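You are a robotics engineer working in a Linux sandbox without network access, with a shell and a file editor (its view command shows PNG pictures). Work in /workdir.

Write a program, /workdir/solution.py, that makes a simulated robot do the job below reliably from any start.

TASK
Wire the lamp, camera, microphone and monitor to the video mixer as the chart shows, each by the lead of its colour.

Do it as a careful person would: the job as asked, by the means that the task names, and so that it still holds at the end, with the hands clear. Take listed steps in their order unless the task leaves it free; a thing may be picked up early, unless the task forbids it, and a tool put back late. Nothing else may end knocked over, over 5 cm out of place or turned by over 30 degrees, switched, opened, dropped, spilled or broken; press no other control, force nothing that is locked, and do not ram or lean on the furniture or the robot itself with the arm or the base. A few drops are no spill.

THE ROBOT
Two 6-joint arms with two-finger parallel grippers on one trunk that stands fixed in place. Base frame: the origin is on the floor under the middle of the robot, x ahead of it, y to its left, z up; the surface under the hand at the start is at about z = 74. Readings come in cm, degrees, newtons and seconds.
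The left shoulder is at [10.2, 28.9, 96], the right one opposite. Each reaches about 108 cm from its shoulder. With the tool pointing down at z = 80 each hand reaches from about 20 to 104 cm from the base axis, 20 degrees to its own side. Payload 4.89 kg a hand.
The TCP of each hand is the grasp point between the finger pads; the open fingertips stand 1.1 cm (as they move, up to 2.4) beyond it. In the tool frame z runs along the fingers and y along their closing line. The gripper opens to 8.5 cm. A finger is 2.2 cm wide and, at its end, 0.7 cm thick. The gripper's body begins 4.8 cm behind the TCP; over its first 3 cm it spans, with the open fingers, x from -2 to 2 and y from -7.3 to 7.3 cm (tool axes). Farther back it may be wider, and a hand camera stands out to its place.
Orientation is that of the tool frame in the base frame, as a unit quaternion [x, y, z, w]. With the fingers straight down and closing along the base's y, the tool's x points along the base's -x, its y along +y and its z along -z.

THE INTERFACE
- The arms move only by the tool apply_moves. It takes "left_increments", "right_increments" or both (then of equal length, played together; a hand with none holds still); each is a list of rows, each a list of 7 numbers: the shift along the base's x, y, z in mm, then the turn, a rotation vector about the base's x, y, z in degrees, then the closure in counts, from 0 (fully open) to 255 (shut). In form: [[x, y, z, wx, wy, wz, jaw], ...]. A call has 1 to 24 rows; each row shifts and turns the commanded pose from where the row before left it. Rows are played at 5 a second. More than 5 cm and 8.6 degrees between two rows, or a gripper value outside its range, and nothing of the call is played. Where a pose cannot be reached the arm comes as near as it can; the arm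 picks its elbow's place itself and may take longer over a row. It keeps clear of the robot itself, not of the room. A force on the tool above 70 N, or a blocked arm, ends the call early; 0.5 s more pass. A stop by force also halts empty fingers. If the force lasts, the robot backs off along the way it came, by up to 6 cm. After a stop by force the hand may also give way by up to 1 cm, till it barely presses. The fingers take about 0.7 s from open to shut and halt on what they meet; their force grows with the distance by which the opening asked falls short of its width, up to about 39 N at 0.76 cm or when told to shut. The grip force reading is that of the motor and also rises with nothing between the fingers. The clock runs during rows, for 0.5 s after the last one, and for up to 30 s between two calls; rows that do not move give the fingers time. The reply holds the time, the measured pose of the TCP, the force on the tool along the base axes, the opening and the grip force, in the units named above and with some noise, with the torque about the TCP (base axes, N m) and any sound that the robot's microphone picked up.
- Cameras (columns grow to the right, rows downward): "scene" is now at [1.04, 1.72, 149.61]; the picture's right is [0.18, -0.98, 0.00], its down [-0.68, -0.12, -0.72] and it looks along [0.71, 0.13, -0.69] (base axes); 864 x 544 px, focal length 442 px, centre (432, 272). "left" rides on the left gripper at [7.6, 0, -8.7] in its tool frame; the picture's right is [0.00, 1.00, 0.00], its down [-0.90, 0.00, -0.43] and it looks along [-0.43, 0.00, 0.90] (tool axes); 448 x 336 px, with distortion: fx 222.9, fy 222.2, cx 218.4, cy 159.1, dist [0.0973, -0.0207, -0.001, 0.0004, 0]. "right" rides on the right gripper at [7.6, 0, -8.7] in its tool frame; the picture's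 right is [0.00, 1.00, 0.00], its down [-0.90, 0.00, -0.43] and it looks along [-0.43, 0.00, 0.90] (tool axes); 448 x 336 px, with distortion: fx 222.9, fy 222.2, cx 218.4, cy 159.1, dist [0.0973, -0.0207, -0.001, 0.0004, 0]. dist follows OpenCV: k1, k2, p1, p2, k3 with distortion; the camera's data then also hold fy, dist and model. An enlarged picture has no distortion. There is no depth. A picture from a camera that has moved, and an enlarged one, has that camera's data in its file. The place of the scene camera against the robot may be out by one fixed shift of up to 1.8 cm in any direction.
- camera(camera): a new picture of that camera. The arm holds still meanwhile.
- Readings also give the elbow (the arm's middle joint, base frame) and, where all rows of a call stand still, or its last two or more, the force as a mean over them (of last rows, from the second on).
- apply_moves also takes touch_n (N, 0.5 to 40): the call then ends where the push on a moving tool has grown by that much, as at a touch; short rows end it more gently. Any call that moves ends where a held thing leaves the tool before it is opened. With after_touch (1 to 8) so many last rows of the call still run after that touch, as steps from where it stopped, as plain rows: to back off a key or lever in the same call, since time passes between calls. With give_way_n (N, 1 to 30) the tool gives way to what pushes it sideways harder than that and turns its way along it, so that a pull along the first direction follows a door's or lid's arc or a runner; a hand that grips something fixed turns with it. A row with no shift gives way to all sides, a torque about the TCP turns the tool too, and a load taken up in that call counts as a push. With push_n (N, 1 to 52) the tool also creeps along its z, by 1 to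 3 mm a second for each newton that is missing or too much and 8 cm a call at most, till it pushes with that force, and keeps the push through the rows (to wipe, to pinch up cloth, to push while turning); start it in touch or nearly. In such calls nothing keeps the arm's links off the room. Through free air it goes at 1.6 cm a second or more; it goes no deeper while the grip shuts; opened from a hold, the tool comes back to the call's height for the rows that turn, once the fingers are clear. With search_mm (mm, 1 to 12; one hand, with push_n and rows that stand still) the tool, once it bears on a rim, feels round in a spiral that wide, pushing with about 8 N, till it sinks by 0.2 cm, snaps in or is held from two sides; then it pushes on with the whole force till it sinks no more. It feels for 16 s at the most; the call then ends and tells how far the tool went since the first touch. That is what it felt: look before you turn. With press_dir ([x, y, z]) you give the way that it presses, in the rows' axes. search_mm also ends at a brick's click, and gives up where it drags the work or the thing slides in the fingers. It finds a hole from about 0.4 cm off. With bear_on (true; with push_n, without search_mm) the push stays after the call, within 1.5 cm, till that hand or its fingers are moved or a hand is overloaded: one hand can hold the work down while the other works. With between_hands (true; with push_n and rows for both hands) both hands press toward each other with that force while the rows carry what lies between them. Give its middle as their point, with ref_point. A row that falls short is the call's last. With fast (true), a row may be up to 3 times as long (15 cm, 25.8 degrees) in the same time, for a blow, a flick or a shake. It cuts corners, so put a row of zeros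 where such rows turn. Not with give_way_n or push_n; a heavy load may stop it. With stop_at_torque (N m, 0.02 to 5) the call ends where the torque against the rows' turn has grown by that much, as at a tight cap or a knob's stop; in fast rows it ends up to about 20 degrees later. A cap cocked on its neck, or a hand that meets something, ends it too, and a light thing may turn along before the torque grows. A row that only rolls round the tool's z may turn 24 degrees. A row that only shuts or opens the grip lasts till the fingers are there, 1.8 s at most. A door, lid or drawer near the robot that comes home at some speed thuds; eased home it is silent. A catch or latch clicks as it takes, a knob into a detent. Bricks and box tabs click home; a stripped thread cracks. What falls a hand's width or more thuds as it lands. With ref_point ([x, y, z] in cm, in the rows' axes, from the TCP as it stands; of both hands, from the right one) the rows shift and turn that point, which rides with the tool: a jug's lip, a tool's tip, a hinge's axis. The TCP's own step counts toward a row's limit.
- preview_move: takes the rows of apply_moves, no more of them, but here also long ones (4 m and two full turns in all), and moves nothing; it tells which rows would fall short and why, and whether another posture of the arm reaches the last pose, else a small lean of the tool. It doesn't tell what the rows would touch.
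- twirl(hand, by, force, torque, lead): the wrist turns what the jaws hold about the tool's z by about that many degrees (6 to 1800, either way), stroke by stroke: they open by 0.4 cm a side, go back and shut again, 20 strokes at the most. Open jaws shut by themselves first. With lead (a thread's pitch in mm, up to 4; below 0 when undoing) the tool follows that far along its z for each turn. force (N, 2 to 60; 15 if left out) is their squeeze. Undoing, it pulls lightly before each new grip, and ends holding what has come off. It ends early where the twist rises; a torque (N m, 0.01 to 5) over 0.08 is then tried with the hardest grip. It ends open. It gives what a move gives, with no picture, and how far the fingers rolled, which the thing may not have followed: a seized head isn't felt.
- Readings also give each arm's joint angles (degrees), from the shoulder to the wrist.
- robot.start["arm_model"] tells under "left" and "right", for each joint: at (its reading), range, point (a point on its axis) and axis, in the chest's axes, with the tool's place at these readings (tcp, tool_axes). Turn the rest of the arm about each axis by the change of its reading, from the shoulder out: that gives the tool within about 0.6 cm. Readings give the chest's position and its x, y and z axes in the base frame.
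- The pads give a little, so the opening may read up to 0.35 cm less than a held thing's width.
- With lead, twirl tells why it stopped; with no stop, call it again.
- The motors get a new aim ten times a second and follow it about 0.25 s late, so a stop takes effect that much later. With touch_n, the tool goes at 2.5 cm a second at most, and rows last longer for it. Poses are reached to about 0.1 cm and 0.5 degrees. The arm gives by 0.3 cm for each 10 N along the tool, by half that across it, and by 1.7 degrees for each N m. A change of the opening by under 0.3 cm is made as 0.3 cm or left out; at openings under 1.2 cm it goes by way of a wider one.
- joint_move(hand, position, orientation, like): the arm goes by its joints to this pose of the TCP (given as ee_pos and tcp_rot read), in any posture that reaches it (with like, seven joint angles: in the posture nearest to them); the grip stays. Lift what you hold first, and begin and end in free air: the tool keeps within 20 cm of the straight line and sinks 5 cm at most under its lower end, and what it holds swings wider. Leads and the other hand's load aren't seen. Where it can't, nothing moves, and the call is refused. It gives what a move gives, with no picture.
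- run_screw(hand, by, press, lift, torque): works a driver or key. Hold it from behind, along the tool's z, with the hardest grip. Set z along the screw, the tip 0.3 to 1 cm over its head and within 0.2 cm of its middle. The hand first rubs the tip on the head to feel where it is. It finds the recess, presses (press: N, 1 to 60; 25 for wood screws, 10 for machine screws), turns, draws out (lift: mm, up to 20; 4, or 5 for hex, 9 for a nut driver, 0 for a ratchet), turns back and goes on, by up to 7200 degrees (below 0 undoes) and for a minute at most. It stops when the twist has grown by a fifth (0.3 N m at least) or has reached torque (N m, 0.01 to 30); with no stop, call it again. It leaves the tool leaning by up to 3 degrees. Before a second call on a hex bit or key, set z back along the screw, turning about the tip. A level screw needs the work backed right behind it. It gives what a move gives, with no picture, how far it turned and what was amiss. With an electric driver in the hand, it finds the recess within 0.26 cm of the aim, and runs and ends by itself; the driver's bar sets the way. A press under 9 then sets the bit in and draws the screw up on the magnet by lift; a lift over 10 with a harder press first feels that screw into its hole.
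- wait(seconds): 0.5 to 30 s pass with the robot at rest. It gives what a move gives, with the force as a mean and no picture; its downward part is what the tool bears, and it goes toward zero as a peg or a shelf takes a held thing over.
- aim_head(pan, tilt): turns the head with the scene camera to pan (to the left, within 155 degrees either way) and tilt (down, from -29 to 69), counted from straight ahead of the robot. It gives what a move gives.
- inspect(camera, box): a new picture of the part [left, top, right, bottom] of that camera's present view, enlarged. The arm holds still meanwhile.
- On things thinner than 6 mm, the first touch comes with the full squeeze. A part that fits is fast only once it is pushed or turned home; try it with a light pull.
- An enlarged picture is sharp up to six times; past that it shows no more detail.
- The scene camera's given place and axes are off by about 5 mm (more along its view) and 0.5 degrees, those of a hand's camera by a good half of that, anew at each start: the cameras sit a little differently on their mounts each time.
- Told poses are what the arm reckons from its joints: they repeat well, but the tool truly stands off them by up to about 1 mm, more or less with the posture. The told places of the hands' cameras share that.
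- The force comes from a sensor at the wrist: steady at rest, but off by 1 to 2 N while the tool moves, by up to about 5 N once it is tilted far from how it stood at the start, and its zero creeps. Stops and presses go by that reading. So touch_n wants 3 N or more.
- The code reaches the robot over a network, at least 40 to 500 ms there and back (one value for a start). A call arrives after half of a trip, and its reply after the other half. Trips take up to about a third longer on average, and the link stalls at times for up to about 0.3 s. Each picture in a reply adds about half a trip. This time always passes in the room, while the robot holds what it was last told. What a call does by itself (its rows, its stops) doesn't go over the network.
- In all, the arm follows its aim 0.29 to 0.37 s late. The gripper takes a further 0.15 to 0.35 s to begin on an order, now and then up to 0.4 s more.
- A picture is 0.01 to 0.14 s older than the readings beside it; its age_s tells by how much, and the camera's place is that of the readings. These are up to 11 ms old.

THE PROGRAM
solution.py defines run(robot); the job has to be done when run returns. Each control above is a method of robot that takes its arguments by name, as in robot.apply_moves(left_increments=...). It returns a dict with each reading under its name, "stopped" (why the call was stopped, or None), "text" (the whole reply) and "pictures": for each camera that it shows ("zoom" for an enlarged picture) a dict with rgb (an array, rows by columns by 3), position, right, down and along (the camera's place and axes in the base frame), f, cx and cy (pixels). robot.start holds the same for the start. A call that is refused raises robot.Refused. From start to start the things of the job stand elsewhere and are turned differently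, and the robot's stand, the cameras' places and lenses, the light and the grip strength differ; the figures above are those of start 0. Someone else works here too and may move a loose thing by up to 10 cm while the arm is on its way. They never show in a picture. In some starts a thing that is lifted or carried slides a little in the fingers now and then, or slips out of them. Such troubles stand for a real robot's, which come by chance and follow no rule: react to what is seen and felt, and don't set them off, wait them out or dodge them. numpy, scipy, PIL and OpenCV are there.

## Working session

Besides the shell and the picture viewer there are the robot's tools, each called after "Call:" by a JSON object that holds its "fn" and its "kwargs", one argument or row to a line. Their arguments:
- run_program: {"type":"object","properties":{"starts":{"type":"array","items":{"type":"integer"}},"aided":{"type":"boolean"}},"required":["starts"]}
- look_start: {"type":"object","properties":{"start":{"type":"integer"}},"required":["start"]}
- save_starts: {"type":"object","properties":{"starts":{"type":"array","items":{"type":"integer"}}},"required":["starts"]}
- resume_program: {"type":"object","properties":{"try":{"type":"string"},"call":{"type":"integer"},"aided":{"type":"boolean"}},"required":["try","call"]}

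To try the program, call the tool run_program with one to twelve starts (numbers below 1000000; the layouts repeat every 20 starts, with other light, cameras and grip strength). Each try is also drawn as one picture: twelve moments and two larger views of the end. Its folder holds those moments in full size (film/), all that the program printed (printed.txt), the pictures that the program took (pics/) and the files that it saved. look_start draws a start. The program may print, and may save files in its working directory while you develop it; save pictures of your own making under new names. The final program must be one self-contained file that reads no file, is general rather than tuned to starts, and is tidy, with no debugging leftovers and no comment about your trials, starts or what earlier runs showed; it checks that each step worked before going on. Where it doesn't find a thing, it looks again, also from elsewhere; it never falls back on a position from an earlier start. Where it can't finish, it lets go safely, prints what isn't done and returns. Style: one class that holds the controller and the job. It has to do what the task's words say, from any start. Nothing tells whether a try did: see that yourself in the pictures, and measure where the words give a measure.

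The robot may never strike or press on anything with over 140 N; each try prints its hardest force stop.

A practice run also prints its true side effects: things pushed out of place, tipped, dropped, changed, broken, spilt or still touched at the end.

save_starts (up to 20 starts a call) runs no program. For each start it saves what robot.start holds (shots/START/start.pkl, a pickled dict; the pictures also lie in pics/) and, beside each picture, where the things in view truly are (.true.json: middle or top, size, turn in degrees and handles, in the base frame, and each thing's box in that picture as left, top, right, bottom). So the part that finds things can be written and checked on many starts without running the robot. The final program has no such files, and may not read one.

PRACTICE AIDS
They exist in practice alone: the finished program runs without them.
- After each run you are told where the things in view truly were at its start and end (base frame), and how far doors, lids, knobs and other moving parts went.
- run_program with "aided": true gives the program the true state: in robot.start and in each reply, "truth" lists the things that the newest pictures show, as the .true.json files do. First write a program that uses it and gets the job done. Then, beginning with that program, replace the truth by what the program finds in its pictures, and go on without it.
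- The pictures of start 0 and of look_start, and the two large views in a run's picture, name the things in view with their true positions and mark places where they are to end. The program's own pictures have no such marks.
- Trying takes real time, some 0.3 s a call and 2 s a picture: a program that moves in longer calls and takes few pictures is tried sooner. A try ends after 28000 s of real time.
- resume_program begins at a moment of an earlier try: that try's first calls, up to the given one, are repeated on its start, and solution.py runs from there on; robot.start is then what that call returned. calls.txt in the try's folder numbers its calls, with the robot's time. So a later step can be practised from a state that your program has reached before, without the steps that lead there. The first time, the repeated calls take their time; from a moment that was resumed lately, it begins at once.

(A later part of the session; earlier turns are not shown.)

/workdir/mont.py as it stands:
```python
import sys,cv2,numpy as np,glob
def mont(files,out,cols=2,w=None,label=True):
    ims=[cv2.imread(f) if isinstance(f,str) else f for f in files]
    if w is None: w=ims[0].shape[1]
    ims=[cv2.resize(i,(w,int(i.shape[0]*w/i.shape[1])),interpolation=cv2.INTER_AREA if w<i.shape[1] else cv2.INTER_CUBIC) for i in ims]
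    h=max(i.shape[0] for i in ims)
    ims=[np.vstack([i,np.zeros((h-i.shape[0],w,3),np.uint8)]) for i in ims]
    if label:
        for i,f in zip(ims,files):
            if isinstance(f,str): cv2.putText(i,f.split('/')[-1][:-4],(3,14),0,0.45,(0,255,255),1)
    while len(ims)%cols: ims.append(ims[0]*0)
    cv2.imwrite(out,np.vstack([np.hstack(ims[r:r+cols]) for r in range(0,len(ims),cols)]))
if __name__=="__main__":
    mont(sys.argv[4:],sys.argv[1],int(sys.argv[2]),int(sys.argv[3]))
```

```bash
cd /workdir && cat src/g_act.py | head -420
```

```text
    # ------------------------------------------------------------ taking up and putting down plugs

    def crowded(self, word, plug):
        """Whether a cable lies on a plug or where the fingers would come down."""
        lead, kind = self.leads[word], self.things[word].plug
        patch = np.array(list(product(np.arange(-1.2, 1.5, 0.2), np.linspace(-1, 1, 21) * (kind.width / 2 + 1.1), [0])))
        cells = self.cells(plug[:3] + patch @ plug_axes(plug).T)
        body = [slide_to_height(self.cameras["scene"], corner, self.table + 0.3)
                for corner in np.vstack(kind.solids[:2]) @ plug_axes(plug).T + plug[:3]]
        hull = cv2.convexHull(np.float32(self.cells(body)))
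        beside = np.array([cv2.pointPolygonTest(hull, tuple(cell), True) * self.GRID_CELL < -0.25 for cell in cells])
        return np.sum((sample(lead.others, cells) > 0.4) | (beside & (sample(lead.map, cells) > 0.4))) > 5

    def grip_gap(self, grip, plug):
        if self.stranded(plug):
            return -np.inf
        pose = grip_pose(grip, plug, self.table)
        return self.clearance(grip.hand, [pose, shifted(pose, 5 * UP)], 2 + grip_play(grip), enough=0)

    def measure_plug(self, word, plug, grip):
        """From beside and above a plug, which its cable may prop up: its pose, how well that fits, and any clutter."""
        hand, kind, colour = grip.hand, self.things[word].plug, self.colours[word]
        above = shifted(grip_pose(grip, plug, self.table), 5 * UP)
        opening = max(5, kind.width + grip_play(grip))
        beside = max((shifted(above, 6 * heading(plug[3] + turn) + UP) for turn in (90, -90, 50, -50, 130, -130)),
                     key=lambda pose: min(2.0, self.clearance(hand, [pose], opening)))
        while self.clearance(hand, [above], opening) < 0.3 and above[2] < beside[2] + 4:
            above = shifted(above, UP)
        views = []
        for pose in (beside, above):
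            self.travel(hand, pose, opening, (0, 14) if views else (14, 20, 26))
            views.append(self.look(hand, plug[:3], 10))
        flat, _ = fit_plug(views[1:], [colour], kind, plug, (0.3, 0.3, 0, 8, 0), (10, 4, 1.5))
        propped, score = fit_plug(views, [colour], kind, flat, (0.2, 0.2, 0.3, 5, 8), (10, 4, 1.5))
        seen = flat if abs(propped[4]) < 2.5 and propped[2] - flat[2] < 0.25 else propped
        flank = np.array(list(product(np.arange(-1.2, 1.3, 0.2), kind.width / 2 + np.arange(0.2, 0.9, 0.15), [0])))
        flanks = project(views[1], seen[:3] + np.array([flank, -flank]) @ plug_axes(seen).T)
        clutter = np.mean(sample(colour_map(views[1].rgb, *COLOURS), flanks) > 0.5, axis=1).max()
        self.note('pick', word, grip, flat - plug, 'propped', propped - flat, clutter, score)  #DEV
        return seen, score, clutter

    def take(self, word, plug, grip, strict=False):
        """Shuts the fingers on a plug, and returns how it lay."""
        hand, colour, width = grip.hand, self.colours[word], self.things[word].plug.width
        seen, score, clutter = self.measure_plug(word, plug, grip)
        if strict and score < 0.3 - 0.02 * self.setbacks[word]:
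            raise RuntimeError(f"the {colour} plug does not show clearly")
        if clutter > 0.07:
            if strict and self.setbacks[word] < 5:
                raise RuntimeError(f"a cable lies against the {colour} plug")
            grip = grip._replace(floor=OVER_CABLES)
        if score < 0.2:
            seen = plug
        if self.grip_gap(grip, seen) < 0:
            raise RuntimeError(f"no room for the fingers at the {colour} plug")
        pose = grip_pose(grip, seen, self.table)
        self.travel(hand, shifted(pose, 2.5 * UP), width + grip_play(grip), (0, 14, 20))
        self.held[hand] = hold = Record(word=word, taken_at=pose, place=(seen[:3] - pose[:3]) @ tool_axes(pose),
                                        axes=tool_axes(pose).T @ plug_axes(seen))
        self.move(hand, pose, pace=0.5, rest=1, touch_n=12)
        for opening in (width + 0.3, width - 0.2, 0):
            hold.width = self.set_jaw(hand, opening)
        if hold.width < 0.3:
            raise RuntimeError(f"the fingers missed the {colour} plug")
        return seen.copy()

    def pick(self, word, plug, grip):
        """Grips a plug squarely and notes how it sits in the hand."""
        hand, kind, colour = grip.hand, self.things[word].plug, self.colours[word]
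        seen = self.take(word, plug, grip, 0.3 - 0.02 * self.setbacks[word])
        hold = self.held[hand]
        if abs(hold.width - kind.width) > (0.08 if kind is FLAT else 0.2) * (1 + self.setbacks[word]):
            raise RuntimeError(f"the fingers closed to {hold.width} cm on the {colour} plug")
        view = self.look(hand, seen[:3], 7)
        position, axes = view.tool
        seen[:3] -= axes[:, 1] * ((seen[:3] - position) @ axes[:, 1])
        seen[3] = bearing(axes[:, 1]) + (90 if grip.toward_tip else -90)
        lying, score = fit_plug([view], [colour], kind, seen, [[*0.1 * heading(seen[3]), 0, 0]], (5, 2))
        hold.place, hold.axes = (lying[:3] - position) @ axes, axes.T @ plug_axes(lying)
        hold.seen = self.fit_held(hold, view, np.zeros(5))[0]
        self.note('held', hold.width, lying - seen, score, hold.place, self.force(hand))  #DEV

    def fit_held(self, hold, view, start):
        """How a held plug appears to lie, in the frame that it had when it was gripped."""
        view = reframed(reframed(view, *view.tool), hold.place, hold.axes)
        across = unit(np.cross(view.position, (0, 1, 0)))
        return fit_plug([view], [self.colours[hold.word]], self.things[hold.word].plug, start,
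                        [[*0.2 * across, 0, 0]], (12, 5, 2))

    def held_plug(self, hand):
        """The middle and the direction of the held plug in the tool frame, allowing for any slide."""
        hold, pose = self.held[hand], self.aim[hand]
        if abs(self.reading[hand + "_grip_width"] - hold.width) > 0.15:
            raise RuntimeError("the plug has slipped out of the fingers")
        view = self.look(hand, pose[:3] + tool_axes(pose) @ hold.place, 7)
        seen, score = self.fit_held(hold, view, hold.seen)
        slide = seen - hold.seen
        self.note('slide', slide, score)  #DEV
        if length(slide) > 0.5 or score < 0.1:
            raise RuntimeError("the plug has slid in the fingers")
        return hold.place + hold.axes @ slide[:3], hold.axes[:, 0]

    def carry(self, hand, goal, height):
        """Lifts the held plug and takes it to goal."""
        start = shifted(self.aim[hand], UP * max(0, self.table + height - self.aim[hand][2]))
        way = self.route(hand, start, goal, 2, (height, 12, 16))
        if way is None:
            raise RuntimeError(f"no clear way for the {hand} hand with the plug")
        self.move(hand, start, *way, pace=2.0, rest=1)

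    def put_down(self, hand, pose):
        """Lowers the held plug to the table at pose and lets it go."""
        self.move(hand, shifted(pose, UP), pace=1.5)
        self.move(hand, shifted(pose, 0.05 * UP), pace=0.3, touch_n=6)
        self.let_go(hand, UP)

    def let_go(self, hand, away):
        self.set_jaw(hand, min(FULL_OPENING, self.reading[hand + "_grip_width"] + 1.2))
        self.held[hand] = None
        self.move(hand, shifted(self.aim[hand], 5 * away), pace=1.0)

    # ------------------------------------------------------------ plugging in

    def mouth_pose(self, word, in_mixer, grip, middle, direction):
        """The hand's pose that has a plug, given in the tool frame, with its tip at the socket's mouth."""
        yaw = self.poses["MIXER" if in_mixer else word][3]
        lean = wrap(-90 * in_mixer - np.degrees(np.arctan2(-direction[2], -direction[0])))
        pose = np.array([*self.socket(word, in_mixer)[0], yaw, lean, 0])
        if grip.roll:
            pose = rolled(pose, grip.roll)
        return shifted(pose, -tool_axes(pose) @ (middle + direction * (BODY_LENGTH / 2 + self.things[word].plug.tip)))

    def plugging_grips(self, word, in_mixer, plug):
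        """For each hand, the best grip with which a plug can be both taken up and put into its socket."""
        place, inward = self.socket(word, in_mixer)
        leans = (34, 40, 28) if in_mixer else (20, 12, 30, 4, 38)
        rolls = (0,) if in_mixer or self.things[word].plug is FLAT else (0, 15, -15, 28, -28)
        for hand in self.hands_for((place + plug[:3]) / 2):
            fitting = [lean for lean in leans if self.grip_gap(Grip(hand, in_mixer, lean), plug) > 0.7]
            for need, roll, lean in product((0.3, 0, -0.7), rolls, fitting):
                grip = Grip(hand, in_mixer, lean, roll=roll)
                pose = grip_pose(grip, plug, self.table)
                axes = tool_axes(pose)
                mouth = self.mouth_pose(word, in_mixer, grip, (plug[:3] - pose[:3]) @ axes, heading(plug[3]) @ axes)
                if self.clearance(hand, [shifted(mouth, -2 * inward), shifted(mouth, inward)], 2) > need:
                    yield grip
                    break

    def find_socket(self, hand, word, in_mixer):
        """From the hand that holds the plug before it: by how much a socket is off its expected place."""
        name = "MIXER" if in_mixer else word
        pose = np.append(self.socket(word, in_mixer)[0], self.poses[name][3])
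        view = self.look(hand, pose[:3], 7)
        for mark in (socket_mark(self.things[word].plug), port_label(word, 0) if in_mixer else self.marks[word][0]):
            likeness, place = match_marks(view, self.things[name], (mark,), pose, 0.04, 1.0)
            ray, shift = unit(place - view.position), place - pose[:3]
            self.note('socket', word, in_mixer, shift, likeness)  #DEV
            if likeness > 0.45:
                return shift - ray * (shift @ ray)
        raise RuntimeError(f"the socket of the {name} is not where it was seen")

    def push_in(self, hand, mouth, place, inward, tip):
        """Pushes the plug from mouth till it snaps home: elsewhere if it meets the rim, tilted if it jams."""
        across = tool_axes(mouth)[:, 1]
        for a, b in ((0, 0), (0, 2), (0, -2), (0, 4), (0, -4), (1.6, 0), (-1.6, 0), (0, 6), (0, -6)):
            for tilt in np.copysign(1, b) * np.array((0, 5, -5, 10)):
                start = shifted(tilted(mouth, place, tilt), 0.1 * (a * across + b * np.cross(inward, across)))
                self.move(hand, shifted(start, -0.4 * inward), pace=0.8, rest=2)
                self.note('try', a, b, tilt)  #DEV
                if self.push(hand, start, inward, tip):
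                    return True
                sunk = (self.measured(hand)[0] - start[:3]) @ inward
                self.move(hand, shifted(start, -0.4 * inward), pace=0.8, rest=1)
                if sunk > tip + 0.2:
                    return False
                if sunk < 0.45:
                    break
        return False

    def push(self, hand, start, inward, tip):
        """One push, giving way sideways but bearing down a little so that the thing stays put; True at the snap."""
        free, depths, aside, self.sounds = self.force(hand), [-0.4], np.zeros(3), []
        trace = []  #DEV
        for depth in np.arange(0.5, tip + 2.0, 0.22):
            self.move(hand, shifted(start, depth * inward + aside), pace=0.3, pressing=True)
            felt = self.force(hand) - free
            push, sunk = -felt @ inward, (self.measured(hand)[0] - start[:3]) @ inward
            depths.append(sunk)
            trace.append(f'{sunk:.2f}:{push:.0f}')  #DEV
            if any("snap" in sound for sound in self.sounds):
                self.note('snap', *trace, felt, aside)  #DEV
                if inward[2] and np.diff(depths)[-2:].max() < 0.22:
                    return False
                self.move(hand, shifted(self.aim[hand], -inward * max(0, push - 2) / STIFFNESS), pressing=True)
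                return True
            on_rim = sunk < 0.2 or (sunk < 0.45 and sunk - depths[-2] < 0.03)
            sliding = sunk > tip + (0.35 if push > 13 else 1.0)
            if push > (8 if on_rim else 26) or sliding:
                break
            if not on_rim:
                sideways = felt - 3 * UP
                aside += np.clip((sideways - inward * (sideways @ inward)) / 60, -0.08, 0.08)
        self.note('miss', *trace, felt, aside)  #DEV
        return False

    def connect(self, word, in_mixer, plug, grip):
        """Takes a loose plug to its socket in the device or the mixer."""
        hand, self.shifts[word] = grip.hand, 0
        self.sight(hand, "MIXER" if in_mixer else word)
        self.pick(word, plug, grip)
        hold, (place, inward) = self.held[hand], self.socket(word, in_mixer)
        mouth = self.mouth_pose(word, in_mixer, grip, hold.place, hold.axes[:, 0])
        before = shifted(mouth, -2.2 * inward)
        self.carry(hand, before, 10.5 if in_mixer else 7.5)
        mouth = self.mouth_pose(word, in_mixer, grip, *self.held_plug(hand))
        offset = self.find_socket(hand, word, in_mixer)
        if not self.push_in(hand, shifted(mouth, offset), place + offset, inward, self.things[word].plug.tip):
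            self.move(hand, before, pace=1.0)
            raise RuntimeError("the plug did not go in")
        self.home[word, in_mixer] = Record(grip=grip, hold=hold, gap=0.0, presses=0)
        self.let_go(hand, -tool_axes(mouth)[:, 2])

    def press_home(self, word, in_mixer):
        """Grips a plug that stands proud of its socket and pushes it in again."""
        seat, kind = self.home[word, in_mixer], self.things[word].plug
        hand = seat.grip.hand
        seat.presses += 1
        self.sight(hand, "MIXER" if in_mixer else word)
        inward = self.socket(word, in_mixer)[1]
        mouth = self.mouth_pose(word, in_mixer, seat.grip, seat.hold.place, seat.hold.axes[:, 0])
        pose, away = shifted(mouth, (kind.tip - seat.gap) * inward), -tool_axes(mouth)[:, 2]
        self.travel(hand, shifted(pose, 5 * away), kind.width + 1.2)
        try:
            if self.move(hand, pose, pace=0.5, rest=1, touch_n=4) and self.set_jaw(hand, 0) > kind.width - 0.3:
                free = self.force(hand)
                for depth in np.arange(0.3, seat.gap + (1.3 if in_mixer else 0.7), 0.2):
                    self.move(hand, shifted(pose, depth * inward), pace=0.3, pressing=True)
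                    self.note('press', depth, self.force(hand) - free, (self.measured(hand)[0] - pose[:3]) @ inward)  #DEV
                    if (free - self.force(hand)) @ inward > (18 if in_mixer else 15):
                        break
                self.move(hand, shifted(self.aim[hand], -0.35 * inward), pressing=True)
        finally:
            self.let_go(hand, away)

    def plan_connections(self, word, in_mixer, choosy):
        """The ways to plug in one end of a lead as it lies, with their costs."""
        lead, place = self.leads[word], self.socket(word, in_mixer)[0]
        for plug, other, uncovered in zip(lead.plugs, lead.plugs[::-1], lead.uncovered):
            crowded = self.crowded(word, plug)
            if choosy and (crowded or word in self.awkward):
                continue
            for rank, grip in enumerate(self.plugging_grips(word, in_mixer, plug)):
                loops = grip_pose(grip, plug, self.table)[3] * (other[1] - plug[1]) > 0
                cost = (0.5 * rank + 0.6 * loops + 0.05 * length(plug[:3] - place) + 0.08 * max(0, 22 - uncovered)
                        + 0.25 * max(0, 11 - self.cell_value(self.room, other)) + 3 * crowded)
                yield cost + self.whim(word), partial(self.connect, word, in_mixer, plug, grip)

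    def whim(self, word):
        """A random cost that grows with a lead's setbacks, so that a failed choice is not made for ever."""
        return self.dice.uniform(0, self.setbacks[word])

    # ------------------------------------------------------------ laying a plug ready

    def dragging_grips(self, word, plug, leans, skews):
        """The grips with which a plug can be pulled over the table."""
        crowded = word in self.awkward or self.crowded(word, plug)
        for skew, toward_tip, lean, hand in product(skews, (True, False), leans, self.hands_for(plug)):
            grip = Grip(hand, toward_tip, lean, OVER_CABLES if crowded or abs(skew) > 45 else 0.2, skew)
            if self.grip_gap(grip, plug) > (0.15 if skew else 0.5):
                yield grip

    def within_span(self, word, place, spare=0.0):
        """Whether a place is near enough to where a lead is plugged in."""
        return all(length(place[:3] - self.socket(word, in_mixer)[0]) < self.LEAD_SPAN - spare
                   for in_mixer in (False, True) if (word, in_mixer) in self.home)

    def littered(self, word, start, goal):
        """For what length other leads lie in the way of something dragged from start to goal."""
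        line = np.linspace(start[:3], goal[:3], 20)
        return np.mean(self.cell_value(self.leads[word].clear, line) < 2) * length(goal[:3] - start[:3])

    def plan_shifts(self, word, in_mixer, most, skews):
        """The best way, if any, to drag a plug to where it can be taken up for its socket, with its cost."""
        if self.shifts[word] >= most:
            return []
        lead, options = self.leads[word], []
        for plug in lead.plugs:
            penalty = 3 * self.crowded(word, plug) + self.whim(word)
            for distance, direction in product((5, 8, 11, 14, 18, 23), range(80, 281, 20)):
                spot = np.array([*(plug[:3] + distance * heading(direction)), direction, 0])
                room, gap = self.cell_value(self.room, spot), self.cell_value(lead.clear, spot)
                if room > 4 and self.within_span(word, spot):
                    cost = (0.05 * distance + abs(direction - 180) / 60 + abs(wrap(direction - plug[3])) / 80
                            - min(gap, 4.5) - 0.4 * min(room, 7) + 0.25 * max(self.depth_behind_fronts(spot), -18)
                            + 0.1 * self.littered(word, plug, spot))
                    options.append((cost + penalty + 0.3 * self.whim(word), plug, spot))
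        grips = {id(plug): list(self.dragging_grips(word, plug, (0, -20, 20, -35, 35), skews)) for plug in lead.plugs}
        for cost, plug, spot in sorted(options, key=lambda option: option[0]):
            if grips[id(plug)] and any(self.plugging_grips(word, in_mixer, shifted(spot, (1.5, 0, 0)))):
                for grip in grips[id(plug)]:
                    start, goal = (grip_pose(grip, end, self.table) for end in (plug, spot))
                    if self.can_drag(grip.hand, start, goal):
                        return [(cost, partial(self.shift, word, plug, grip, goal))]
        return []

    def can_drag(self, hand, start, goal):
        way = [shifted(pose, self.DRAG_LIFT * UP) for pose in (start, goal)]
        return abs(start[3] - goal[3]) < 200 and self.clearance(hand, [*way, goal], 2, 0.1) > 0.1

    def drag(self, hand, goal):
        """Draws what the hand holds to goal, just over the other leads, or as far as it follows lightly."""
        self.move(hand, shifted(self.aim[hand], self.DRAG_LIFT * UP), pace=1.0)
        self.move(hand, shifted(goal, self.DRAG_LIFT * UP), pace=1.5, touch_n=4.5)
        self.put_down(hand, shifted(self.aim[hand], UP * (goal[2] - self.aim[hand][2])))

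    def shift(self, word, plug, grip, goal):
        self.shifts[word] += 1
        self.take(word, plug, grip)
        self.drag(grip.hand, goal)
        self.awkward.discard(word)

    def stranded(self, plug):
        """Whether a plug lies at the table's edge or hangs over it."""
        return self.cell_value(self.room, plug) < 1.5 and self.depth_behind_fronts(plug) < -6

    def cable_holds(self, word):
        """Places, with the cable's bearing there, where a lead's cable runs straight and by itself."""
        lead = self.leads[word]
        own, every = (self.places(*np.nonzero(seen > 0.5)) for seen in (lead.map, np.maximum(lead.map, lead.others)))
        for place in own[self.cell_value(self.room, own) > 2.5][::25]:
            near = every[length(every - place) < 2.4]
            if len(near) > 60:
                spreads, ways = np.linalg.eigh(np.cov(near.T))
                if spreads[0] < 0.33 ** 2 and spreads[1] > 1.2 ** 2:
                    yield np.array([*near.mean(axis=0), self.table + 0.3, (bearing(ways[:, 1]) + 90) % 180 - 90, 0])

    def plan_tugs(self, word):
        """The best way, if any, to fetch a stranded, hidden or hemmed in plug by its cable, with its cost."""
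        lead, options = self.leads[word], []
        ends = lead.plugs or [np.append(place, self.table) for place in self.places(*np.nonzero(lead.map > 0.5))[::10]
                              if not self.within_span(word, np.append(place, self.table), self.LEAD_SPAN - 8)
                              or not any(end[0] == word for end in self.home)]
        if self.tugs[word] >= 4 or not ends:
            return []
        end = min(ends, key=lambda place: self.cell_value(self.room, place))[:3]
        for hold, distance, turn in product(self.cable_holds(word), (6, 9, 12, 16), range(-75, 76, 25)):
            slack = length(hold[:3] - end)
            spot = shifted(hold, distance * heading(bearing(hold[:3] - end) + turn))
            trailing = spot[:3] - (slack + 2) * unit(spot[:3] - end)
            if self.cell_value(self.room, spot) > 4 and self.within_span(word, spot, slack):
                cost = (0.2 * slack + 0.05 * distance + 0.01 * abs(turn) + 0.1 * self.littered(word, hold, spot)
                        - min(self.cell_value(self.room, trailing), 6))
                options.append((cost + 0.3 * self.whim(word), hold, spot))
        for cost, hold, spot in sorted(options, key=lambda option: option[0]):
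            for hand, lean in product(self.hands_for(hold), (0, 20, -20)):
                grip = Grip(hand, False, lean, 0.1)
                start, goal = (grip_pose(grip, place, self.table) for place in (hold, spot))
                if self.grip_gap(grip, hold) > 0.5 and self.can_drag(hand, start, goal):
                    return [(cost, partial(self.tug, word, hand, start, goal))]
        return []

    def tug(self, word, hand, start, goal):
        self.tugs[word] += 1
        self.travel(hand, shifted(start, 4 * UP), 2.8)
        self.held[hand] = Record(word=word, taken_at=start, place=np.zeros(3), axes=np.eye(3))
        self.move(hand, start, pace=0.5, rest=1, touch_n=12)
        if self.set_jaw(hand, 0) < 0.1:
            raise RuntimeError(f"the fingers missed the {self.colours[word]} cable")
        self.note('cable', self.reading[hand + "_grip_width"])  #DEV
        self.drag(hand, goal)
        self.shifts[word] = 0

    # ------------------------------------------------------------ freeing a pinned lead

    def tipping_poses(self, name, turn, lean):
        """The hand's way to rock a thing back: clear of it, about to touch, pressing, and at the stroke's end."""
        axes = about_z(self.poses[name][3])
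        place, press, stroke = self.things[name].tipping @ axes.T
        pose = np.array([*(self.poses[name][:3] + place), self.poses[name][3] + turn, lean, 0])
        pose = shifted(pose, -fingertip(pose, press))
        return [shifted(pose, shift) for shift in (-3 * unit(press), -0.6 * unit(press), press, press + stroke)]

    def plan_freeings(self, word, skews):
        """The ways for one hand to pull a lead out while the other rocks what stands on it, with their costs."""
        lead = self.leads[word]
        for plug in lead.plugs:
            names = sorted(lead.pinned_by, key=lambda name: abs(self.poses[name][1] - plug[1])
                           - self.things[name].boxes[0, 1, 1])
            for grip in self.dragging_grips(word, plug, (-20, -35, -48, 0, 30), skews):
                pose = grip_pose(grip, plug, self.table)
                goal = grip_pose(grip, np.array([plug[0] - 18, *plug[1:3], 180, 0]), self.table)
                if abs(goal[3] - pose[3]) > 150 or self.clearance(grip.hand, [pose, goal], 2) < 0.5:
                    continue
                balls = arm_balls(grip.hand, pose, 2)[0]
                merits, stances = zip(*(self.tipping_stance(OTHER[grip.hand], name, balls) for name in names))
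                if all(stances):
                    cost = (2 * self.crowded(word, plug) + (not grip.toward_tip) + 0.02 * abs(grip.lean + 20)
                            - min(merits) - 0.05 * self.depth_behind_fronts(plug) + 0.4 * self.littered(word, pose, goal))
                    yield cost + self.whim(word), partial(self.free, word, plug, grip, stances)

    def tipping_stance(self, hand, name, others):
        """The best way to hold the hand that rocks a thing, clear of the other arm's balls, and its merit."""
        best = -np.inf, None
        for turn, lean in product((0, -20, 20, -40, 40, -60, 60), (20, 8, 32) if name == "MIXER" else (20, 5, 35, 50, 65)):
            poses = self.tipping_poses(name, turn, lean)
            if arm_balls(hand, poses[-1], 0) is not None and self.clearance(hand, poses[:2], 0) > 0.2:
                gap = ball_gap(arm_balls(hand, poses[0], 0)[0], others) - 2.5
                merit = min(gap, 3.0) - 0.02 * abs(turn) - 0.02 * abs(lean - 20)
                if gap > 0 and merit > best[0]:
                    best = merit, (name, turn, lean)
        return best

    def free(self, word, plug, grip, stances):
        """Draws a lead out from under the things on it, rocking each back in turn."""
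        hand, helper = grip.hand, OTHER[grip.hand]
        self.freeings[word] += 1
        for name, *_ in stances:
            self.sight(helper, name)
        self.park(helper)
```

```bash
cd /workdir && sed -n 420,520p src/g_act.py; sed -n 158,250p src/f_job.py
```

```text
        self.park(helper)
        self.take(word, plug, grip)
        lift = self.DRAG_LIFT if self.littered(word, shifted(plug, (-2, 0, 0)), shifted(plug, (-22, 0, 0))) else 0.4
        self.move(hand, shifted(self.aim[hand], lift * UP), pace=1.0)
        for count, (name, *stance) in enumerate(stances):
            clear, near, pressing, tipped = self.tipping_poses(name, *stance)
            self.travel(helper, clear, 0, (14, 20, 26, 34))
            self.move(helper, near, pace=1.0)
            self.move(helper, pressing, pace=0.3, pressing=True)
            self.note('pressing', name, self.force(helper))  #DEV
            self.move(helper, tipped, pace=0.3, pressing=True)
            self.note('tipped', name, self.force(helper))  #DEV
            self.look('scene', self.poses[name][:3], 50)  #DEV
            spot = np.array([plug[0] - 16 - 8 * count + 4 * (len(stances) - 1), *plug[1:3], 180, 0])
            try:
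                came = self.move(hand, shifted(grip_pose(grip, spot, self.table), lift * UP), pace=1.0, touch_n=9)
                self.note('pulled', came, self.force(hand), self.aim[hand])  #DEV
                self.look('scene', self.poses[name][:3], 50)  #DEV
                self.move(hand, shifted(self.aim[hand], (0.5 if came else 2, 0, 0)))
            finally:
                self.move(helper, pressing, near, pace=0.3)
                self.move(helper, clear)
        back = next(b for b in range(13) if b == 12 or self.cell_value(self.room, self.aim[hand][:3] + (b, 0, 0)) > 4)
        self.put_down(hand, shifted(self.aim[hand], (back, 0, -lift)))

    # ------------------------------------------------------------ the whole job

    def next_step(self):
        """Loosened, stranded and pinned plugs come first; then the devices, the mixer's far leads and its near ones."""
        for (word, in_mixer), seat in self.home.items():
            if seat.gap > 0.2 and seat.presses < 2:
                return partial(self.press_home, word, in_mixer)
        words = sorted((word for word in self.colours if self.setbacks[word] < self.PATIENCE),
                       key=lambda word: abs(self.ports[word]))
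        pinned = [word for word in words if self.leads[word].pinned_by and self.freeings[word] < 4]
        loose = [word for word in words if word not in pinned]
        square, slanted, crosswise = (0,), (35, -35), (65, -65, 90)
        stages = [(self.plan_tugs, [word for word in words if any(map(self.stranded, self.leads[word].plugs))])]
        stages += [(partial(self.plan_freeings, skews=skews), pinned) for skews in (square, slanted, crosswise)]
        for in_mixer, group in ((False, loose), (False, pinned), (True, words[2:]), (True, words[:2])):
            connect, shift = (partial(plan, in_mixer=in_mixer) for plan in (self.plan_connections, self.plan_shifts))
            plans = (partial(connect, choosy=True), partial(shift, most=2, skews=square), partial(connect, choosy=False),
                     *(partial(shift, most=6, skews=skews) for skews in (square, slanted, crosswise)), self.plan_tugs)
            stages += [(plan, [word for word in group if (word, in_mixer) not in self.home]) for plan in plans]
        for plan, group in stages:
            options = [(cost + 0.15 * abs(self.ports[word]), action) for word in group for cost, action in plan(word)]
            if options:
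                return min(options, key=lambda option: option[0])[1]
        return None

    def recover(self):
        """Lays whatever a hand holds back on the table."""
        for hand, hold in self.held.items():
            if hold is None:
                continue
            with suppress(RuntimeError):
                if self.reading[hand + "_grip_width"] > 0.3 and length(self.aim[hand][:3] - hold.taken_at[:3]) > 2.6:
                    self.carry(hand, shifted(hold.taken_at, 3 * UP), self.aim[hand][2] - self.table)
                    self.put_down(hand, hold.taken_at)
            if self.held[hand]:
                self.let_go(hand, UP)

    def work(self):
        self.get_bearings()
        for _ in range(self.MOST_STEPS):
            self.checkpoint()  #DEV
            self.survey()
            action = self.next_step()
            if action is None:
                return
            self.note('STEP', action.func.__name__, *action.args)  #DEV
            try:
                action()
            except RuntimeError as trouble:
                word = action.args[0]
                print(f"{word} lead: {trouble}")
                self.note('TROUBLE', trouble)  #DEV
                self.setbacks[word] += 1
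                self.awkward.add(word)
                self.recover()

    def run(self):
        try:
            self.work()
        except (RuntimeError, self.robot.Refused) as trouble:
            print(f"Stopped: {trouble}")
        missing = [f"{device.word} lead at the {'mixer' if in_mixer else 'device'}"
                   for device in DEVICES for in_mixer in (False, True) if (device.word, in_mixer) not in self.home]
        print("Not plugged in: " + ", ".join(missing) if missing else "All four leads are plugged in.")


def run(robot):
    Wiring(robot).run()
        turn, shift = self.mounts[camera]
        axes = told_axes(picture).T @ lens.axes
        place = (lens.position - shift) @ turn
        view = make_view(picture, picture["position"] + axes @ (place - lens.position), lens.axes @ turn @ axes.T)
        view.tool = picture["position"] - axes @ lens.position, axes
        return view

    def search(self, word, views, xs, ys):
        """Looks for a thing around the given places in scene views."""
        thing = self.things[word]
        guesses = [np.array(guess) for guess in product(xs, ys, [self.table + thing.height], range(-35, 36, 5))]

        def before_chart(place):
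            chart = self.poses["CHART"]
            ahead, aside, _ = (place - chart[:3]) @ about_z(chart[3])
            return ahead < -10 or abs(aside) > 24

        pose, likeness = find_face(views, thing, thing.marks, guesses, thing.cell, 9,
                                   lambda place: thing is CHART or before_chart(place))
        self.note('search', word, pose, likeness)  #DEV
        if likeness > (0.8 if thing is MIXER else 0.64):
            self.poses[word] = pose
            return True
        return False

    def find_things(self):
        """Finds the chart, the mixer and the devices with the scene camera, turning the head if need be."""
        for pan in (None, 0, 25, -25):
            if pan is not None:
                self.robot.aim_head(pan=pan, tilt=42)
                picture = self.robot.camera(camera="scene")["pictures"]["scene"]
                self.cameras["scene"] = make_view(picture, picture["position"], told_axes(picture))
            aside = pan or 0
            if not self.colours:
                view = self.look("scene", np.array([100, 3 + aside, self.table + 18]), 75)
                if self.search("CHART", [view], range(88, 121, 8), range(aside - 21, aside + 28, 16)):
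                    self.read_chart(view)
            if self.colours:
                views = [self.look("scene", np.array([80, y + aside, self.table + 4]), 58) for y in (35, 6, -22)]
                for word in self.things.keys() - self.poses.keys():
                    self.search(word, views, range(66, 99, 4), range(aside - 34, aside + 48, 16))
                if len(self.poses) == len(self.things):
                    return
        raise RuntimeError("not found: " + ", ".join(sorted(self.things.keys() - self.poses.keys()) or ["CHART"]))

    def read_words(self, view, word, mark, words, places, cell):
        """Which of the places on a face bears each word, or None if one is illegible."""
        face = Record(slope=self.things[word].slope, ink=1)
        likeness = np.array([[match_marks(view, face, (mark(w, place),), self.poses[word], cell, 4 * cell)[0]
                              for place in places] for w in words])
        rows, columns = linear_sum_assignment(-likeness)
        self.note('words', word, columns, likeness[rows, columns])  #DEV
        return [places[k] for k in columns] if likeness[rows, columns].min() > 0.5 else None

    def read_chart(self, view):
        """Takes each device's colour from the line that leaves its box on the chart."""
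        pose = self.poses["CHART"]
        places = self.read_words(view, "CHART", lambda word, place: label(word, place, 0.0, 2.3, 7.3),
                                 [device.title for device in DEVICES], CHART_PLACES, 0.13)
        right, up = face_axes(CHART, pose)
        colours = []
        for place in places or ():
            patch = rectify(view, view.rgb, pose[:3] + right * (place - 1) - up * 2.8, right, -up, (20, 15), 0.1)
            colours.append(max(COLOURS, key=lambda colour: colour_map(patch, colour).sum()))
        if len(set(colours)) == len(DEVICES):
            self.colours = {device.word: colour for device, colour in zip(DEVICES, colours)}

    def hands_for(self, place):
        return sorted(SIDES, key=lambda hand: -SIDES[hand] * (place[1] - 2))

    def calibrate_hand(self, hand):
        """Learns how a hand's camera sits on its mount from the open pads, seen against the table."""
        views = []
        for back, aside in ((22, 16), (20, 11), (24, 6), (22, 1), (26, 13)):
            place = self.poses["MIXER"][:3] + (-back, SIDES[hand] * aside, 10)
            self.travel(hand, np.array([*place, 0, -12, 0]), FULL_OPENING)
            view = self.look(hand, place, 14)
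            views.append(reframed(view, *view.tool))
            if len(views) < 3:
                continue
            turn, shift, score = fit_mount(views, self.reading[hand + "_grip_width"])
            self.note('mount', hand, shift, score, Rotation.from_matrix(turn).magnitude() * 57.3)  #DEV
            if score > 0.27 and length(shift) < 2:
                self.mounts[hand] = turn, shift
                return
        raise RuntimeError(f"the {hand} camera does not show the fingers clearly")

    def close_views(self, hand, word):
        """Views of a thing's printed face from an empty hand, each from another place."""
        pose = self.poses[word]
        if word == "MIXER":
            stands = (-7, 0, 13, 0, 15), (-12, 0, 12, 0, 32), (-3, 0, 15, 0, 0), (-8, 5, 14, -25, 20)
        else:
```

```bash
cd /workdir && cat src/c_solids.py src/d_kit.py; cat build.py plan.py sh.py
```

```text
# ---------------------------------------------------------------- outlines of plugs and fingers

COLOURS = ("red", "blue", "yellow", "green")
BODY_LENGTH, BODY_THICKNESS, SLEEVE_LENGTH = 3.0, 1.2, 1.0


def ramp(values, low, high):
    return np.clip((values - low) / (high - low), 0, 1)


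def colour_map(rgb, colour, *more):
    """From 0 to 1, how much each pixel has a lead's colour, or one of several."""
    if more:
        return np.maximum(colour_map(rgb, colour), colour_map(rgb, *more))
    r, g, b = np.moveaxis(rgb, -1, 0)
    if colour == "yellow":
        main = np.minimum(r, g)
        return np.maximum(ramp((main - b - np.abs(r - g)) / (main + 30), 0.15, 0.34),
                          ramp((main - b - np.maximum(g - r, 0)) / (main + 15), 0.44, 0.6))
    main, *rest = {"red": (r, g, b), "green": (g, r, b), "blue": (b, r, g)}[colour]
    low = {"red": 0.28, "green": 0.05, "blue": 0.12}[colour]
    return ramp((main - np.maximum(*rest)) / (main + 30), low, low + 0.24)


def rounded_box(size, radius):
    around = np.array([heading(a) * np.cos(e) + UP * np.sin(e)
                       for a in (0, 30, 60, 90) for e in np.radians((0, 30, 60))] + [UP])
    corner = np.asarray(size) / 2 - radius + radius * around
    return np.vstack([corner * signs for signs in product((-1, 1), repeat=3)])


def plug_solids(width, tip_size):
    """A plug's body, sleeve and metal tip about the body's middle, with the tip toward x."""
    sleeve = [(-BODY_LENGTH / 2 - back, *heading(a)[:2] * radius)
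              for back, radius in ((0, 0.4), (SLEEVE_LENGTH, 0.26)) for a in range(0, 360, 30)]
    return (rounded_box((BODY_LENGTH, width, BODY_THICKNESS), 0.2 if width > 2 else 0.3), np.array(sleeve),
            rounded_box(tip_size, 0.05) + ((BODY_LENGTH + tip_size[0]) / 2, 0, 0))


def pad_solids(opening):
    """The two pads of the open gripper in the tool frame."""
    shape = [(side * (0.6 + 0.5 * np.cos(a)), 0.65 + 0.5 * np.sin(a))
             for side in (-1, 1) for a in np.radians(range(0, 91, 15))] + [(-1.1, -2.6), (1.1, -2.6)]
    return [np.array([(x, side * (opening / 2 + y), z) for x, z in shape for y in (0, 0.68)]) for side in (-1, 1)]


def outline(view, solid):
    """Points along a convex solid's outline in the picture, their outward normals, and its length."""
    pixels = project(view, solid)
    hull = pixels[cv2.convexHull(pixels.astype(np.float32), returnPoints=False)[:, 0]]
    edges = np.roll(hull, -1, axis=0) - hull
    sizes = length(edges) + 1e-9
    ends = np.cumsum(sizes)
    along = (np.arange(160) + 0.5) * ends[-1] / 160
    k = np.searchsorted(ends, along)
    ways = edges[k] / sizes[k, None]
    return hull[k] + ways * (along - ends[k] + sizes[k])[:, None], ways[:, ::-1] * (1, -1), ends[-1]


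def edge_contrast(view, image, gap, solids, cover=None):
    """How much higher the image is just inside the solids' outlines than outside; cover should be low inside."""
    lines = [outline(view, solid) for solid in solids]
    whole, total = sum(size for _, _, size in lines), 0.0
    if cover is not None:
        rim, out, size = outline(view, cover)
        total += size * np.mean(sample(image, rim + gap * out) - sample(image, rim - gap * out))
    for points, normals, size in lines:
        steps = sample(image, points - gap * normals) - sample(image, points + gap * normals)
        if cover is not None:
            beyond = np.max(points @ out[::4].T - np.sum(rim * out, axis=1)[::4], axis=1)
            steps = steps * np.clip(beyond / 3, 0, 1)
        total += size * np.mean(steps)
    return total / whole


def fit_outline(views, maps, solids, start, steps, blurs):
    """Moves solids(parameters, view), from coarse to fine, onto the edges in each view's map."""
    for blur in blurs:
        images = [cv2.GaussianBlur(m, (0, 0), 0.7 * blur) for m in maps]
        start, score = climb(lambda p: np.mean([edge_contrast(v, i, blur, *solids(p, v)) for v, i in zip(views, images)]),
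                             start, np.asarray(steps) * blur / blurs[0])
    return start, score


def plug_axes(pose):
    """A plug's pose is its body's middle, the bearing of its tip and how far the tip dips."""
    return about_z(pose[3]) @ about_y(pose[4])


def fit_plug(views, colours, kind, pose, steps, blurs):
    def solids(p, view):
        axes = plug_axes(p)
        body, sleeve, tip = (solid @ axes.T + p[:3] for solid in kind.solids)
        return (body, sleeve), tip if (view.position - p[:3]) @ axes[:, 0] > BODY_LENGTH / 2 else None

    return fit_outline(views, [colour_map(v.rgb, *colours) for v in views], solids, pose, steps, blurs)


def fit_mount(views, opening):
    """The turn and shift that bring the pads to where like views over different ground, in the tool frame, show them."""
    warmths = [view.rgb[..., 0] - 0.7 * view.rgb[..., 2] for view in views]
    finger = 1 - ramp(np.max([warmth / np.percentile(warmth, 70) for warmth in warmths], axis=0), 0.31, 0.93)
    view = views[0]
    pads = pad_solids(opening)

    def turn(p):
        return Rotation.from_rotvec(unit(view.position) * p[3], degrees=True).as_matrix()

    best, score = fit_outline([view], [finger], lambda p, _: ([pad @ turn(p).T + p[:3] for pad in pads],),
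                              np.zeros(4), (0.25, 0.25, 0.25, 1.0), (10, 4, 1.5))
    return turn(best), best[:3], score


# ---------------------------------------------------------------- the kit

def describe_plug(width, tip_size, socket):
    return Record(width=width, tip=tip_size[0], solids=plug_solids(width, tip_size), socket=socket)


FLAT = describe_plug(2.1, (0.9, 1.4, 0.45), ("slot", (1.61, 0.65)))
BARREL = describe_plug(1.2, (1.0, 0.55, 0.55), ("ring", 0.74))
JACK = describe_plug(1.2, (1.4, 0.35, 0.35), ("ring", 0.54))


def socket_mark(plug, right=0.0):
    return plug.socket[0], right, 0.0, plug.socket[1]


def port_label(word, right):
    return label(word, right, -2.32, 1.1, 3.52)


def describe_device(word, title, plug, depth, width, lever, *tops):
    return Record(word=word, title=title, plug=plug, slope=90, ink=1, height=3.0, cell=0.13,
                  tipping=np.array([lever, (0.5, 0, 0), (1.5, 0, 0.6)]),
                  marks=(label(word, -0.02, 2.12, 1.52, 8.0), socket_mark(plug)),
                  boxes=np.array([((0, -width / 2, -3), (depth, width / 2, 3.2)), *tops]))


# A thing's frame has x pointing into it and its origin in the socket (the mixer's middle one), at height
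# over the table. Boxes are (low, high) corners, the base first. Tipping gives the place, the press and the
# stroke with which a fingertip rocks the thing onto its rear feet.
DEVICES = (
    describe_device("LAMP", "LAMP", BARREL, 11, 8, (4.5, 0, 16.0), ((4.3, -5, 3.2), (7.0, 5, 17.5))),
    describe_device("CAMERA", "CAMERA", FLAT, 12, 10, (2.5, -1.1, 10.0),
                    ((2.5, -4, 3.2), (7, 1.8, 11.2)), ((4.6, 2, 3.2), (7, 5.6, 12)),
                    ((6, -5.6, 3.2), (11.4, 5.6, 13))),
    describe_device("MIC", "MICROPHONE", JACK, 11, 8, (3.45, 0, 14.5), ((3.45, -2.1, 3.2), (7.55, 2.1, 17))),
    describe_device("MONITOR", "MONITOR", FLAT, 11, 10, (4.65, 0, 13.8), ((4.65, -7.5, 3.2), (6.4, 7.5, 15))),
)
PORT_PLACES = (-8.0, -4.0, 0.0, 4.0, 8.0)
MIXER = Record(word="MIXER", slope=0, ink=1, height=4.8, cell=0.25,
               tipping=np.array([(8.85, 0, 0), (0.2, 0, -2.4), (0.85, 0, -0.1)]),
               marks=tuple(("block", right, 4.97, (2.43, 2.25)) for right in PORT_PLACES),
               boxes=np.array([((-3.7, -10.5, -4.8), (9.3, 10.5, 0))]))
CHART_PLACES = (-14.25, -4.75, 4.75, 14.25)
CHART = Record(word="CHART", slope=78, ink=-1, height=23.5, cell=0.25,
               marks=tuple(("block", right, 0.0, (8.3, 4.55)) for right in CHART_PLACES),
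               boxes=np.array([((-5, -21, -23.5), (8, 21, -11)), ((-2.4, -21, -11), (8, 21, 8))]))


"""build.py [final] | [stop=N] [state=path]"""
import sys,glob,zlib
src='\n'.join(open(f).read() for f in sorted(glob.glob('/workdir/src/*.py'))).replace('\n\n\n    # ---','\n\n    # ---')
a=dict(x.split('=') for x in sys.argv[1:] if '=' in x)
if 'final' in sys.argv: out=''.join(l for l in src.splitlines(True) if not l.rstrip().endswith('#DEV'))
else:
    st=zlib.compress(open(a['state'],'rb').read()) if 'state' in a else None
    out=src+f"\nSTOP={a.get('stop',0)}\nCALL={int(a['state'][-8:-4]) if st else 0}\nSTATE={st!r}\n"+open('/workdir/dev.py').read()+(open(a['extra']).read() if 'extra' in a else '')
open('/workdir/solution.py','w').write(out); compile(out,'s','exec')
from lib import *
from pz import pz
import sys
exec(open('dev.py').read().split('class Dev')[0])
def load(run,call=None,quiet=True):
    d=glob.glob(f'runs/{run}')[0]; f=sorted(glob.glob(d+'/state*'))[0] if call is None else f'{d}/state_{int(call):04d}.pkl'; call=int(f[-8:-4])
    w=Wiring.__new__(Wiring); w.unpinned=set(); w.awkward=set(); w.shifts=Counter(); w.freeings=Counter(); w.tugs=Counter(); vars(w).update(pickle.load(open(f,"rb"))); w.home=w.home if isinstance(w.home,dict) else {k:Record(gap=0,presses=9) for k in w.home}; w.things={t.word:t for t in (CHART,MIXER,*DEVICES)}
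    n=[int(l.split()[0]) for l in open(d+'/calls.txt') if 'inspect' in l and int(l.split()[0])>call][:2]
    w.views=[V(f) for f in pz(run,*n)]; T=Rotation.from_rotvec(w.scene_error[3:],degrees=True).as_matrix()
    for v in w.views: v.position=v.position+w.scene_error[:3]; v.axes=v.axes@T; v.matrix=v.matrix@T
    it=iter(w.views); w.look=lambda *a:next(it); w.park=lambda:0; w.dump=lambda v:0; w.aim=dict(PARKED)
    w.note=lambda *a:quiet or print(*map(fmt,a)); w.survey(); return w
if __name__=='__main__':
    for a in sys.argv[1:]:
        w=load(*a.split(':')); t=time.time(); s=w.next_step()
        print(a,round(time.time()-t,1),s and s.func.__name__,s and fmt(s.args),[(k[:3],np.round(l.uncovered).tolist(),[int(w.crowded(k,p)) for p in l.plugs]) for k,l in w.leads.items() if 0],[(k[:3],l.pinned_by) for k,l in w.leads.items() if l.pinned_by])
import sys,glob,re
d=glob.glob('runs/'+sys.argv[1])[0]; lo,hi=(list(map(int,sys.argv[2:4]))+[0,9999][len(sys.argv)-2:])[:2]; row=''
for l in open(d+'/log.txt'):
    w=l.split()
    if not lo<=int(w[0])<=hi: continue
    r=lambda s:re.sub(r'-?\d+\.\d+',lambda m:str(round(float(m[0]))),s)
    if w[2]=='STEP':
        A=[a.split() for a in re.findall(r'\[([^\]]*)\]',r(l))]; g=re.findall(r'<([^>]*)>',l); g=g[0].split() if g else 0
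        print(row); row=f"{w[0]} {w[3]} {w[4][:3]} {w[5][0] if w[3]=='connect' else ''} "+' > '.join(f'{a[0]},{a[1]}@{a[3]}' for a in A)+(f' {g[0][0]}{g[1][0]} {g[2]} {g[3]} {g[4]}' if g else '')+' '
    elif w[2]=='miss': row+='('+[x for x in w if ':' in x][-1].replace('0.','.')+')'
    elif w[2]=='snap': row+='+'
    elif w[2]=='TROUBLE': row+=' !'+' '.join(w[3:])[:60]
    elif w[2]=='SOUND': row+=' '+w[5]
print(row)
```

```bash
cd /workdir && grep -n mount runs/031_start387/log.txt; grep -h ' mount ' runs/02[5-9]*/log.txt runs/03*/log.txt | awk '{print $(NF-1)}' | sort -n | tr '\n' ' ' | cut -c1-900; cat pz.py lib.py; cat dev.py
```

```text
8:12 t47 mount left [0.24 0.02 -0.57] 0.40 0.23
13:25 t70 mount right [-0.42 -0.06 0.35] 0.19 0.18
14:27 t72 mount right [-0.42 -0.06 0.34] 0.19 0.10
15:29 t75 mount right [-0.42 -0.06 0.34] 0.19 0.10
0.19 0.19 0.19 0.37 0.37 0.38 0.38 0.38 0.38 0.39 0.39 0.39 0.39 0.39 0.39 0.40 0.40 0.40 0.40 0.40 0.40 0.40 0.41 0.41 0.41 0.41 0.41 0.41 0.41 0.41 0.41 0.41 0.41 0.41 0.42 0.42 0.42 0.42 0.42 0.42 0.43 0.43 0.43 0.43 
"""pz.py run call... -> paths of the zoom pictures taken at these calls"""
import sys,glob
def pz(run,*calls):
    d=glob.glob(f'/workdir/runs/{run}')[0]
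    n=[int(l.split()[0]) for l in open(d+'/calls.txt') if 'inspect' in l]
    f=sorted(glob.glob(d+'/pics/*zoom.png'),key=lambda s:int(s.split('/')[-1].split('_')[0]))
    m=dict(zip(n[-len(f):],f)); return [m[int(c)] for c in calls]
if __name__=='__main__': print(*pz(*sys.argv[1:]))
import glob,json,pickle,time
exec(compile('\n'.join(open(_f).read() for _f in sorted(glob.glob('/workdir/src/*.py'))),'src','exec'))
from mont import mont
def V(p):
    if isinstance(p,str):
        f=p.replace('.png',''); p=json.load(open(f+'.json')); p['rgb']=cv2.imread(f+'.png')[...,::-1]
    return make_view(p,p['position'],[p['right'],p['down'],p['along']])
def bgr(v): return np.ascontiguousarray(np.clip(v.rgb if hasattr(v,'rgb') else v,0,255).astype(np.uint8)[...,::-1])
np.set_printoptions(precision=2,suppress=True,linewidth=200)
def datas():
    for f in sorted(glob.glob('runs/01[34]_*/data.pkl')): yield f.split('start')[1][:3],pickle.load(open(f,'rb'))
def toolview(e):
    p=e['pic']; R=Rotation.from_quat(e['rot']).as_matrix()
    return make_view(p,R.T@(np.array(p['position'])-e['pos']),np.array([p['right'],p['down'],p['along']])@R)
def calib(d):
    return {e['hand']:fit_mount(toolview(e),e['width']) for e in d['D'] if e['tag']=='finger'}
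def CV(e,C,extra=(0,0,0)):
    p=e['pic']; R=Rotation.from_quat(e['rot']).as_matrix(); T,s,_=C[e['hand']]
    q=T.T@(R.T@(np.array(p['position'])-e['pos'])-s)+extra
    return make_view(p,e['pos']+R@q,np.array([p['right'],p['down'],p['along']])@R@T@R.T)
W=('LAMP','CAMERA','PHONES','MIC','MONITOR'); K=(BARREL,FLAT,JACK,JACK,FLAT)
def mixmarks(up=-2.32,size=1.1,widest=3.52): return tuple(label(w,r,up,size,widest) for w,r in zip(W,PORT_PLACES))+tuple(socket_mark(k,r) for k,r in zip(K,PORT_PLACES))


import pickle, traceback, time, os
np.set_printoptions(precision=2, suppress=True, linewidth=250)
class Proxy:
    def __init__(s, r, n): s.r, s.n, s.start, s.Refused, s.pics = r, n, r.start, r.Refused, 0
    def __getattr__(s, k):
        def f(**a):
            s.n += 1
            if k in ('inspect', 'camera'): s.pics += 1
            return getattr(s.r, k)(**a)
        return f
def fmt(a):
    if isinstance(a, (float, np.floating)): return f'{a:.2f}'
    if isinstance(a, Record): return '<' + ' '.join(fmt(v) for v in vars(a).values()) + '>'
    if isinstance(a, Grip): return '<' + ' '.join(map(fmt, a)) + '>'
    if isinstance(a, (list, tuple)): return '(' + ', '.join(map(fmt, a)) + ')'
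    if isinstance(a, np.ndarray): return '[' + ' '.join(f'{v:.2f}'.rstrip('0').rstrip('.') for v in a.ravel()) + ']'
    return str(a)
class Dev(Wiring):
    def note(s, *a):
        with open('log.txt', 'a') as f: print(s.robot.n, f"t{s.reading['time_s']:.0f}", *map(fmt, a), file=f)
    def move(s, hand, *p, **o):
        k = len(s.sounds)
        try: return super().move(hand, *p, **o)
        finally:
            m, a = s.measured(hand); c, ca = s.aim[hand][:3], tool_axes(s.aim[hand])
            extra = [l for l in s.reading['text'].splitlines() if not l.startswith(('left', 'right', 'time', 'chest', 'head'))]
            with open('moves.txt', 'a') as f: print(s.robot.n, hand[0], fmt(s.aim[hand].round(1)), 'dev', fmt(m - c), fmt(Rotation.from_matrix(a @ ca.T).as_rotvec(degrees=True).round(1)), 'F', fmt(s.force(hand).round()), *extra, file=f)
            for x in s.sounds[k:]:
                if 'snap' not in x: s.note('SOUND', hand, x, s.aim[hand])
    def dump(w, views):
        im = np.max([w.from_above(v, v.rgb) for v in views], axis=0); im[w.room == 0] *= .7
        im = np.ascontiguousarray(np.clip(im, 0, 255).astype(np.uint8)[..., ::-1])
        for l in w.leads.values():
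            for p in l.plugs: cv2.arrowedLine(im, tuple(w.cells(p).astype(int)), tuple(w.cells(p[:3] + heading(p[3]) * 5).astype(int)), (0, 0, 0), 2, tipLength=.3)
            for q in (l.vanishing if l.pinned_by else ()): cv2.circle(im, tuple(w.cells(q).astype(int)), 12, (255, 0, 255), 2)
        c, r = w.cells(w.poses['MIXER']).astype(int)
        im = im[max(0, r - 120):r + 330, max(0, c - 430):c + 400].copy()
        cv2.putText(im, str(w.robot.n), (5, 30), 0, 1, (255, 255, 255), 2); cv2.imwrite(f'sv_{w.robot.n:04d}.jpg', im)
    def checkpoint(s):
        d = {k: v for k, v in vars(s).items() if k not in ('robot', 'things', 'leads', 'room', 'get_bearings')}
        d['reading'] = {k: v for k, v in s.reading.items() if k != 'pictures'}
        d['cameras'] = {k: Record(**{**vars(v), 'rgb': None, 'white': np.zeros(v.white.shape, bool)}) for k, v in s.cameras.items()}
        d['home'] = {k: Record(**{a: tuple(b) if a == 'grip' else b for a, b in vars(v).items()}) for k, v in s.home.items()}
        pickle.dump(d, open(f'state_{s.robot.n:04d}.pkl', 'wb'))
        if STOP and s.robot.n > STOP: raise RuntimeError('dev stop')
def run(robot):
    if STATE:
        w = Dev.__new__(Dev); vars(w).update(pickle.loads(__import__('zlib').decompress(STATE))); w.robot = Proxy(robot, CALL)
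        w.things = {t.word: t for t in (CHART, MIXER, *DEVICES)}; w.get_bearings = lambda: 0; w.leads = {}; w.room = None; vars(w).setdefault('tugs', Counter()); w.home = w.home if isinstance(w.home, dict) else {k: Record(gap=0, presses=9) for k in w.home}
        for r in w.home.values():
            if hasattr(r, 'grip'): r.grip = Grip(*r.grip)
    else: w = Dev(Proxy(robot, 0))
    try: w.run()
    except Exception: print(traceback.format_exc()[-900:])
```

```bash
cd /workdir && python mont.py my/a.png 4 400 $(python pz.py 031_start387 8 10 12) $(python pz.py 031_start387 21 23 25 27 29)
```

```text
(no output)
```

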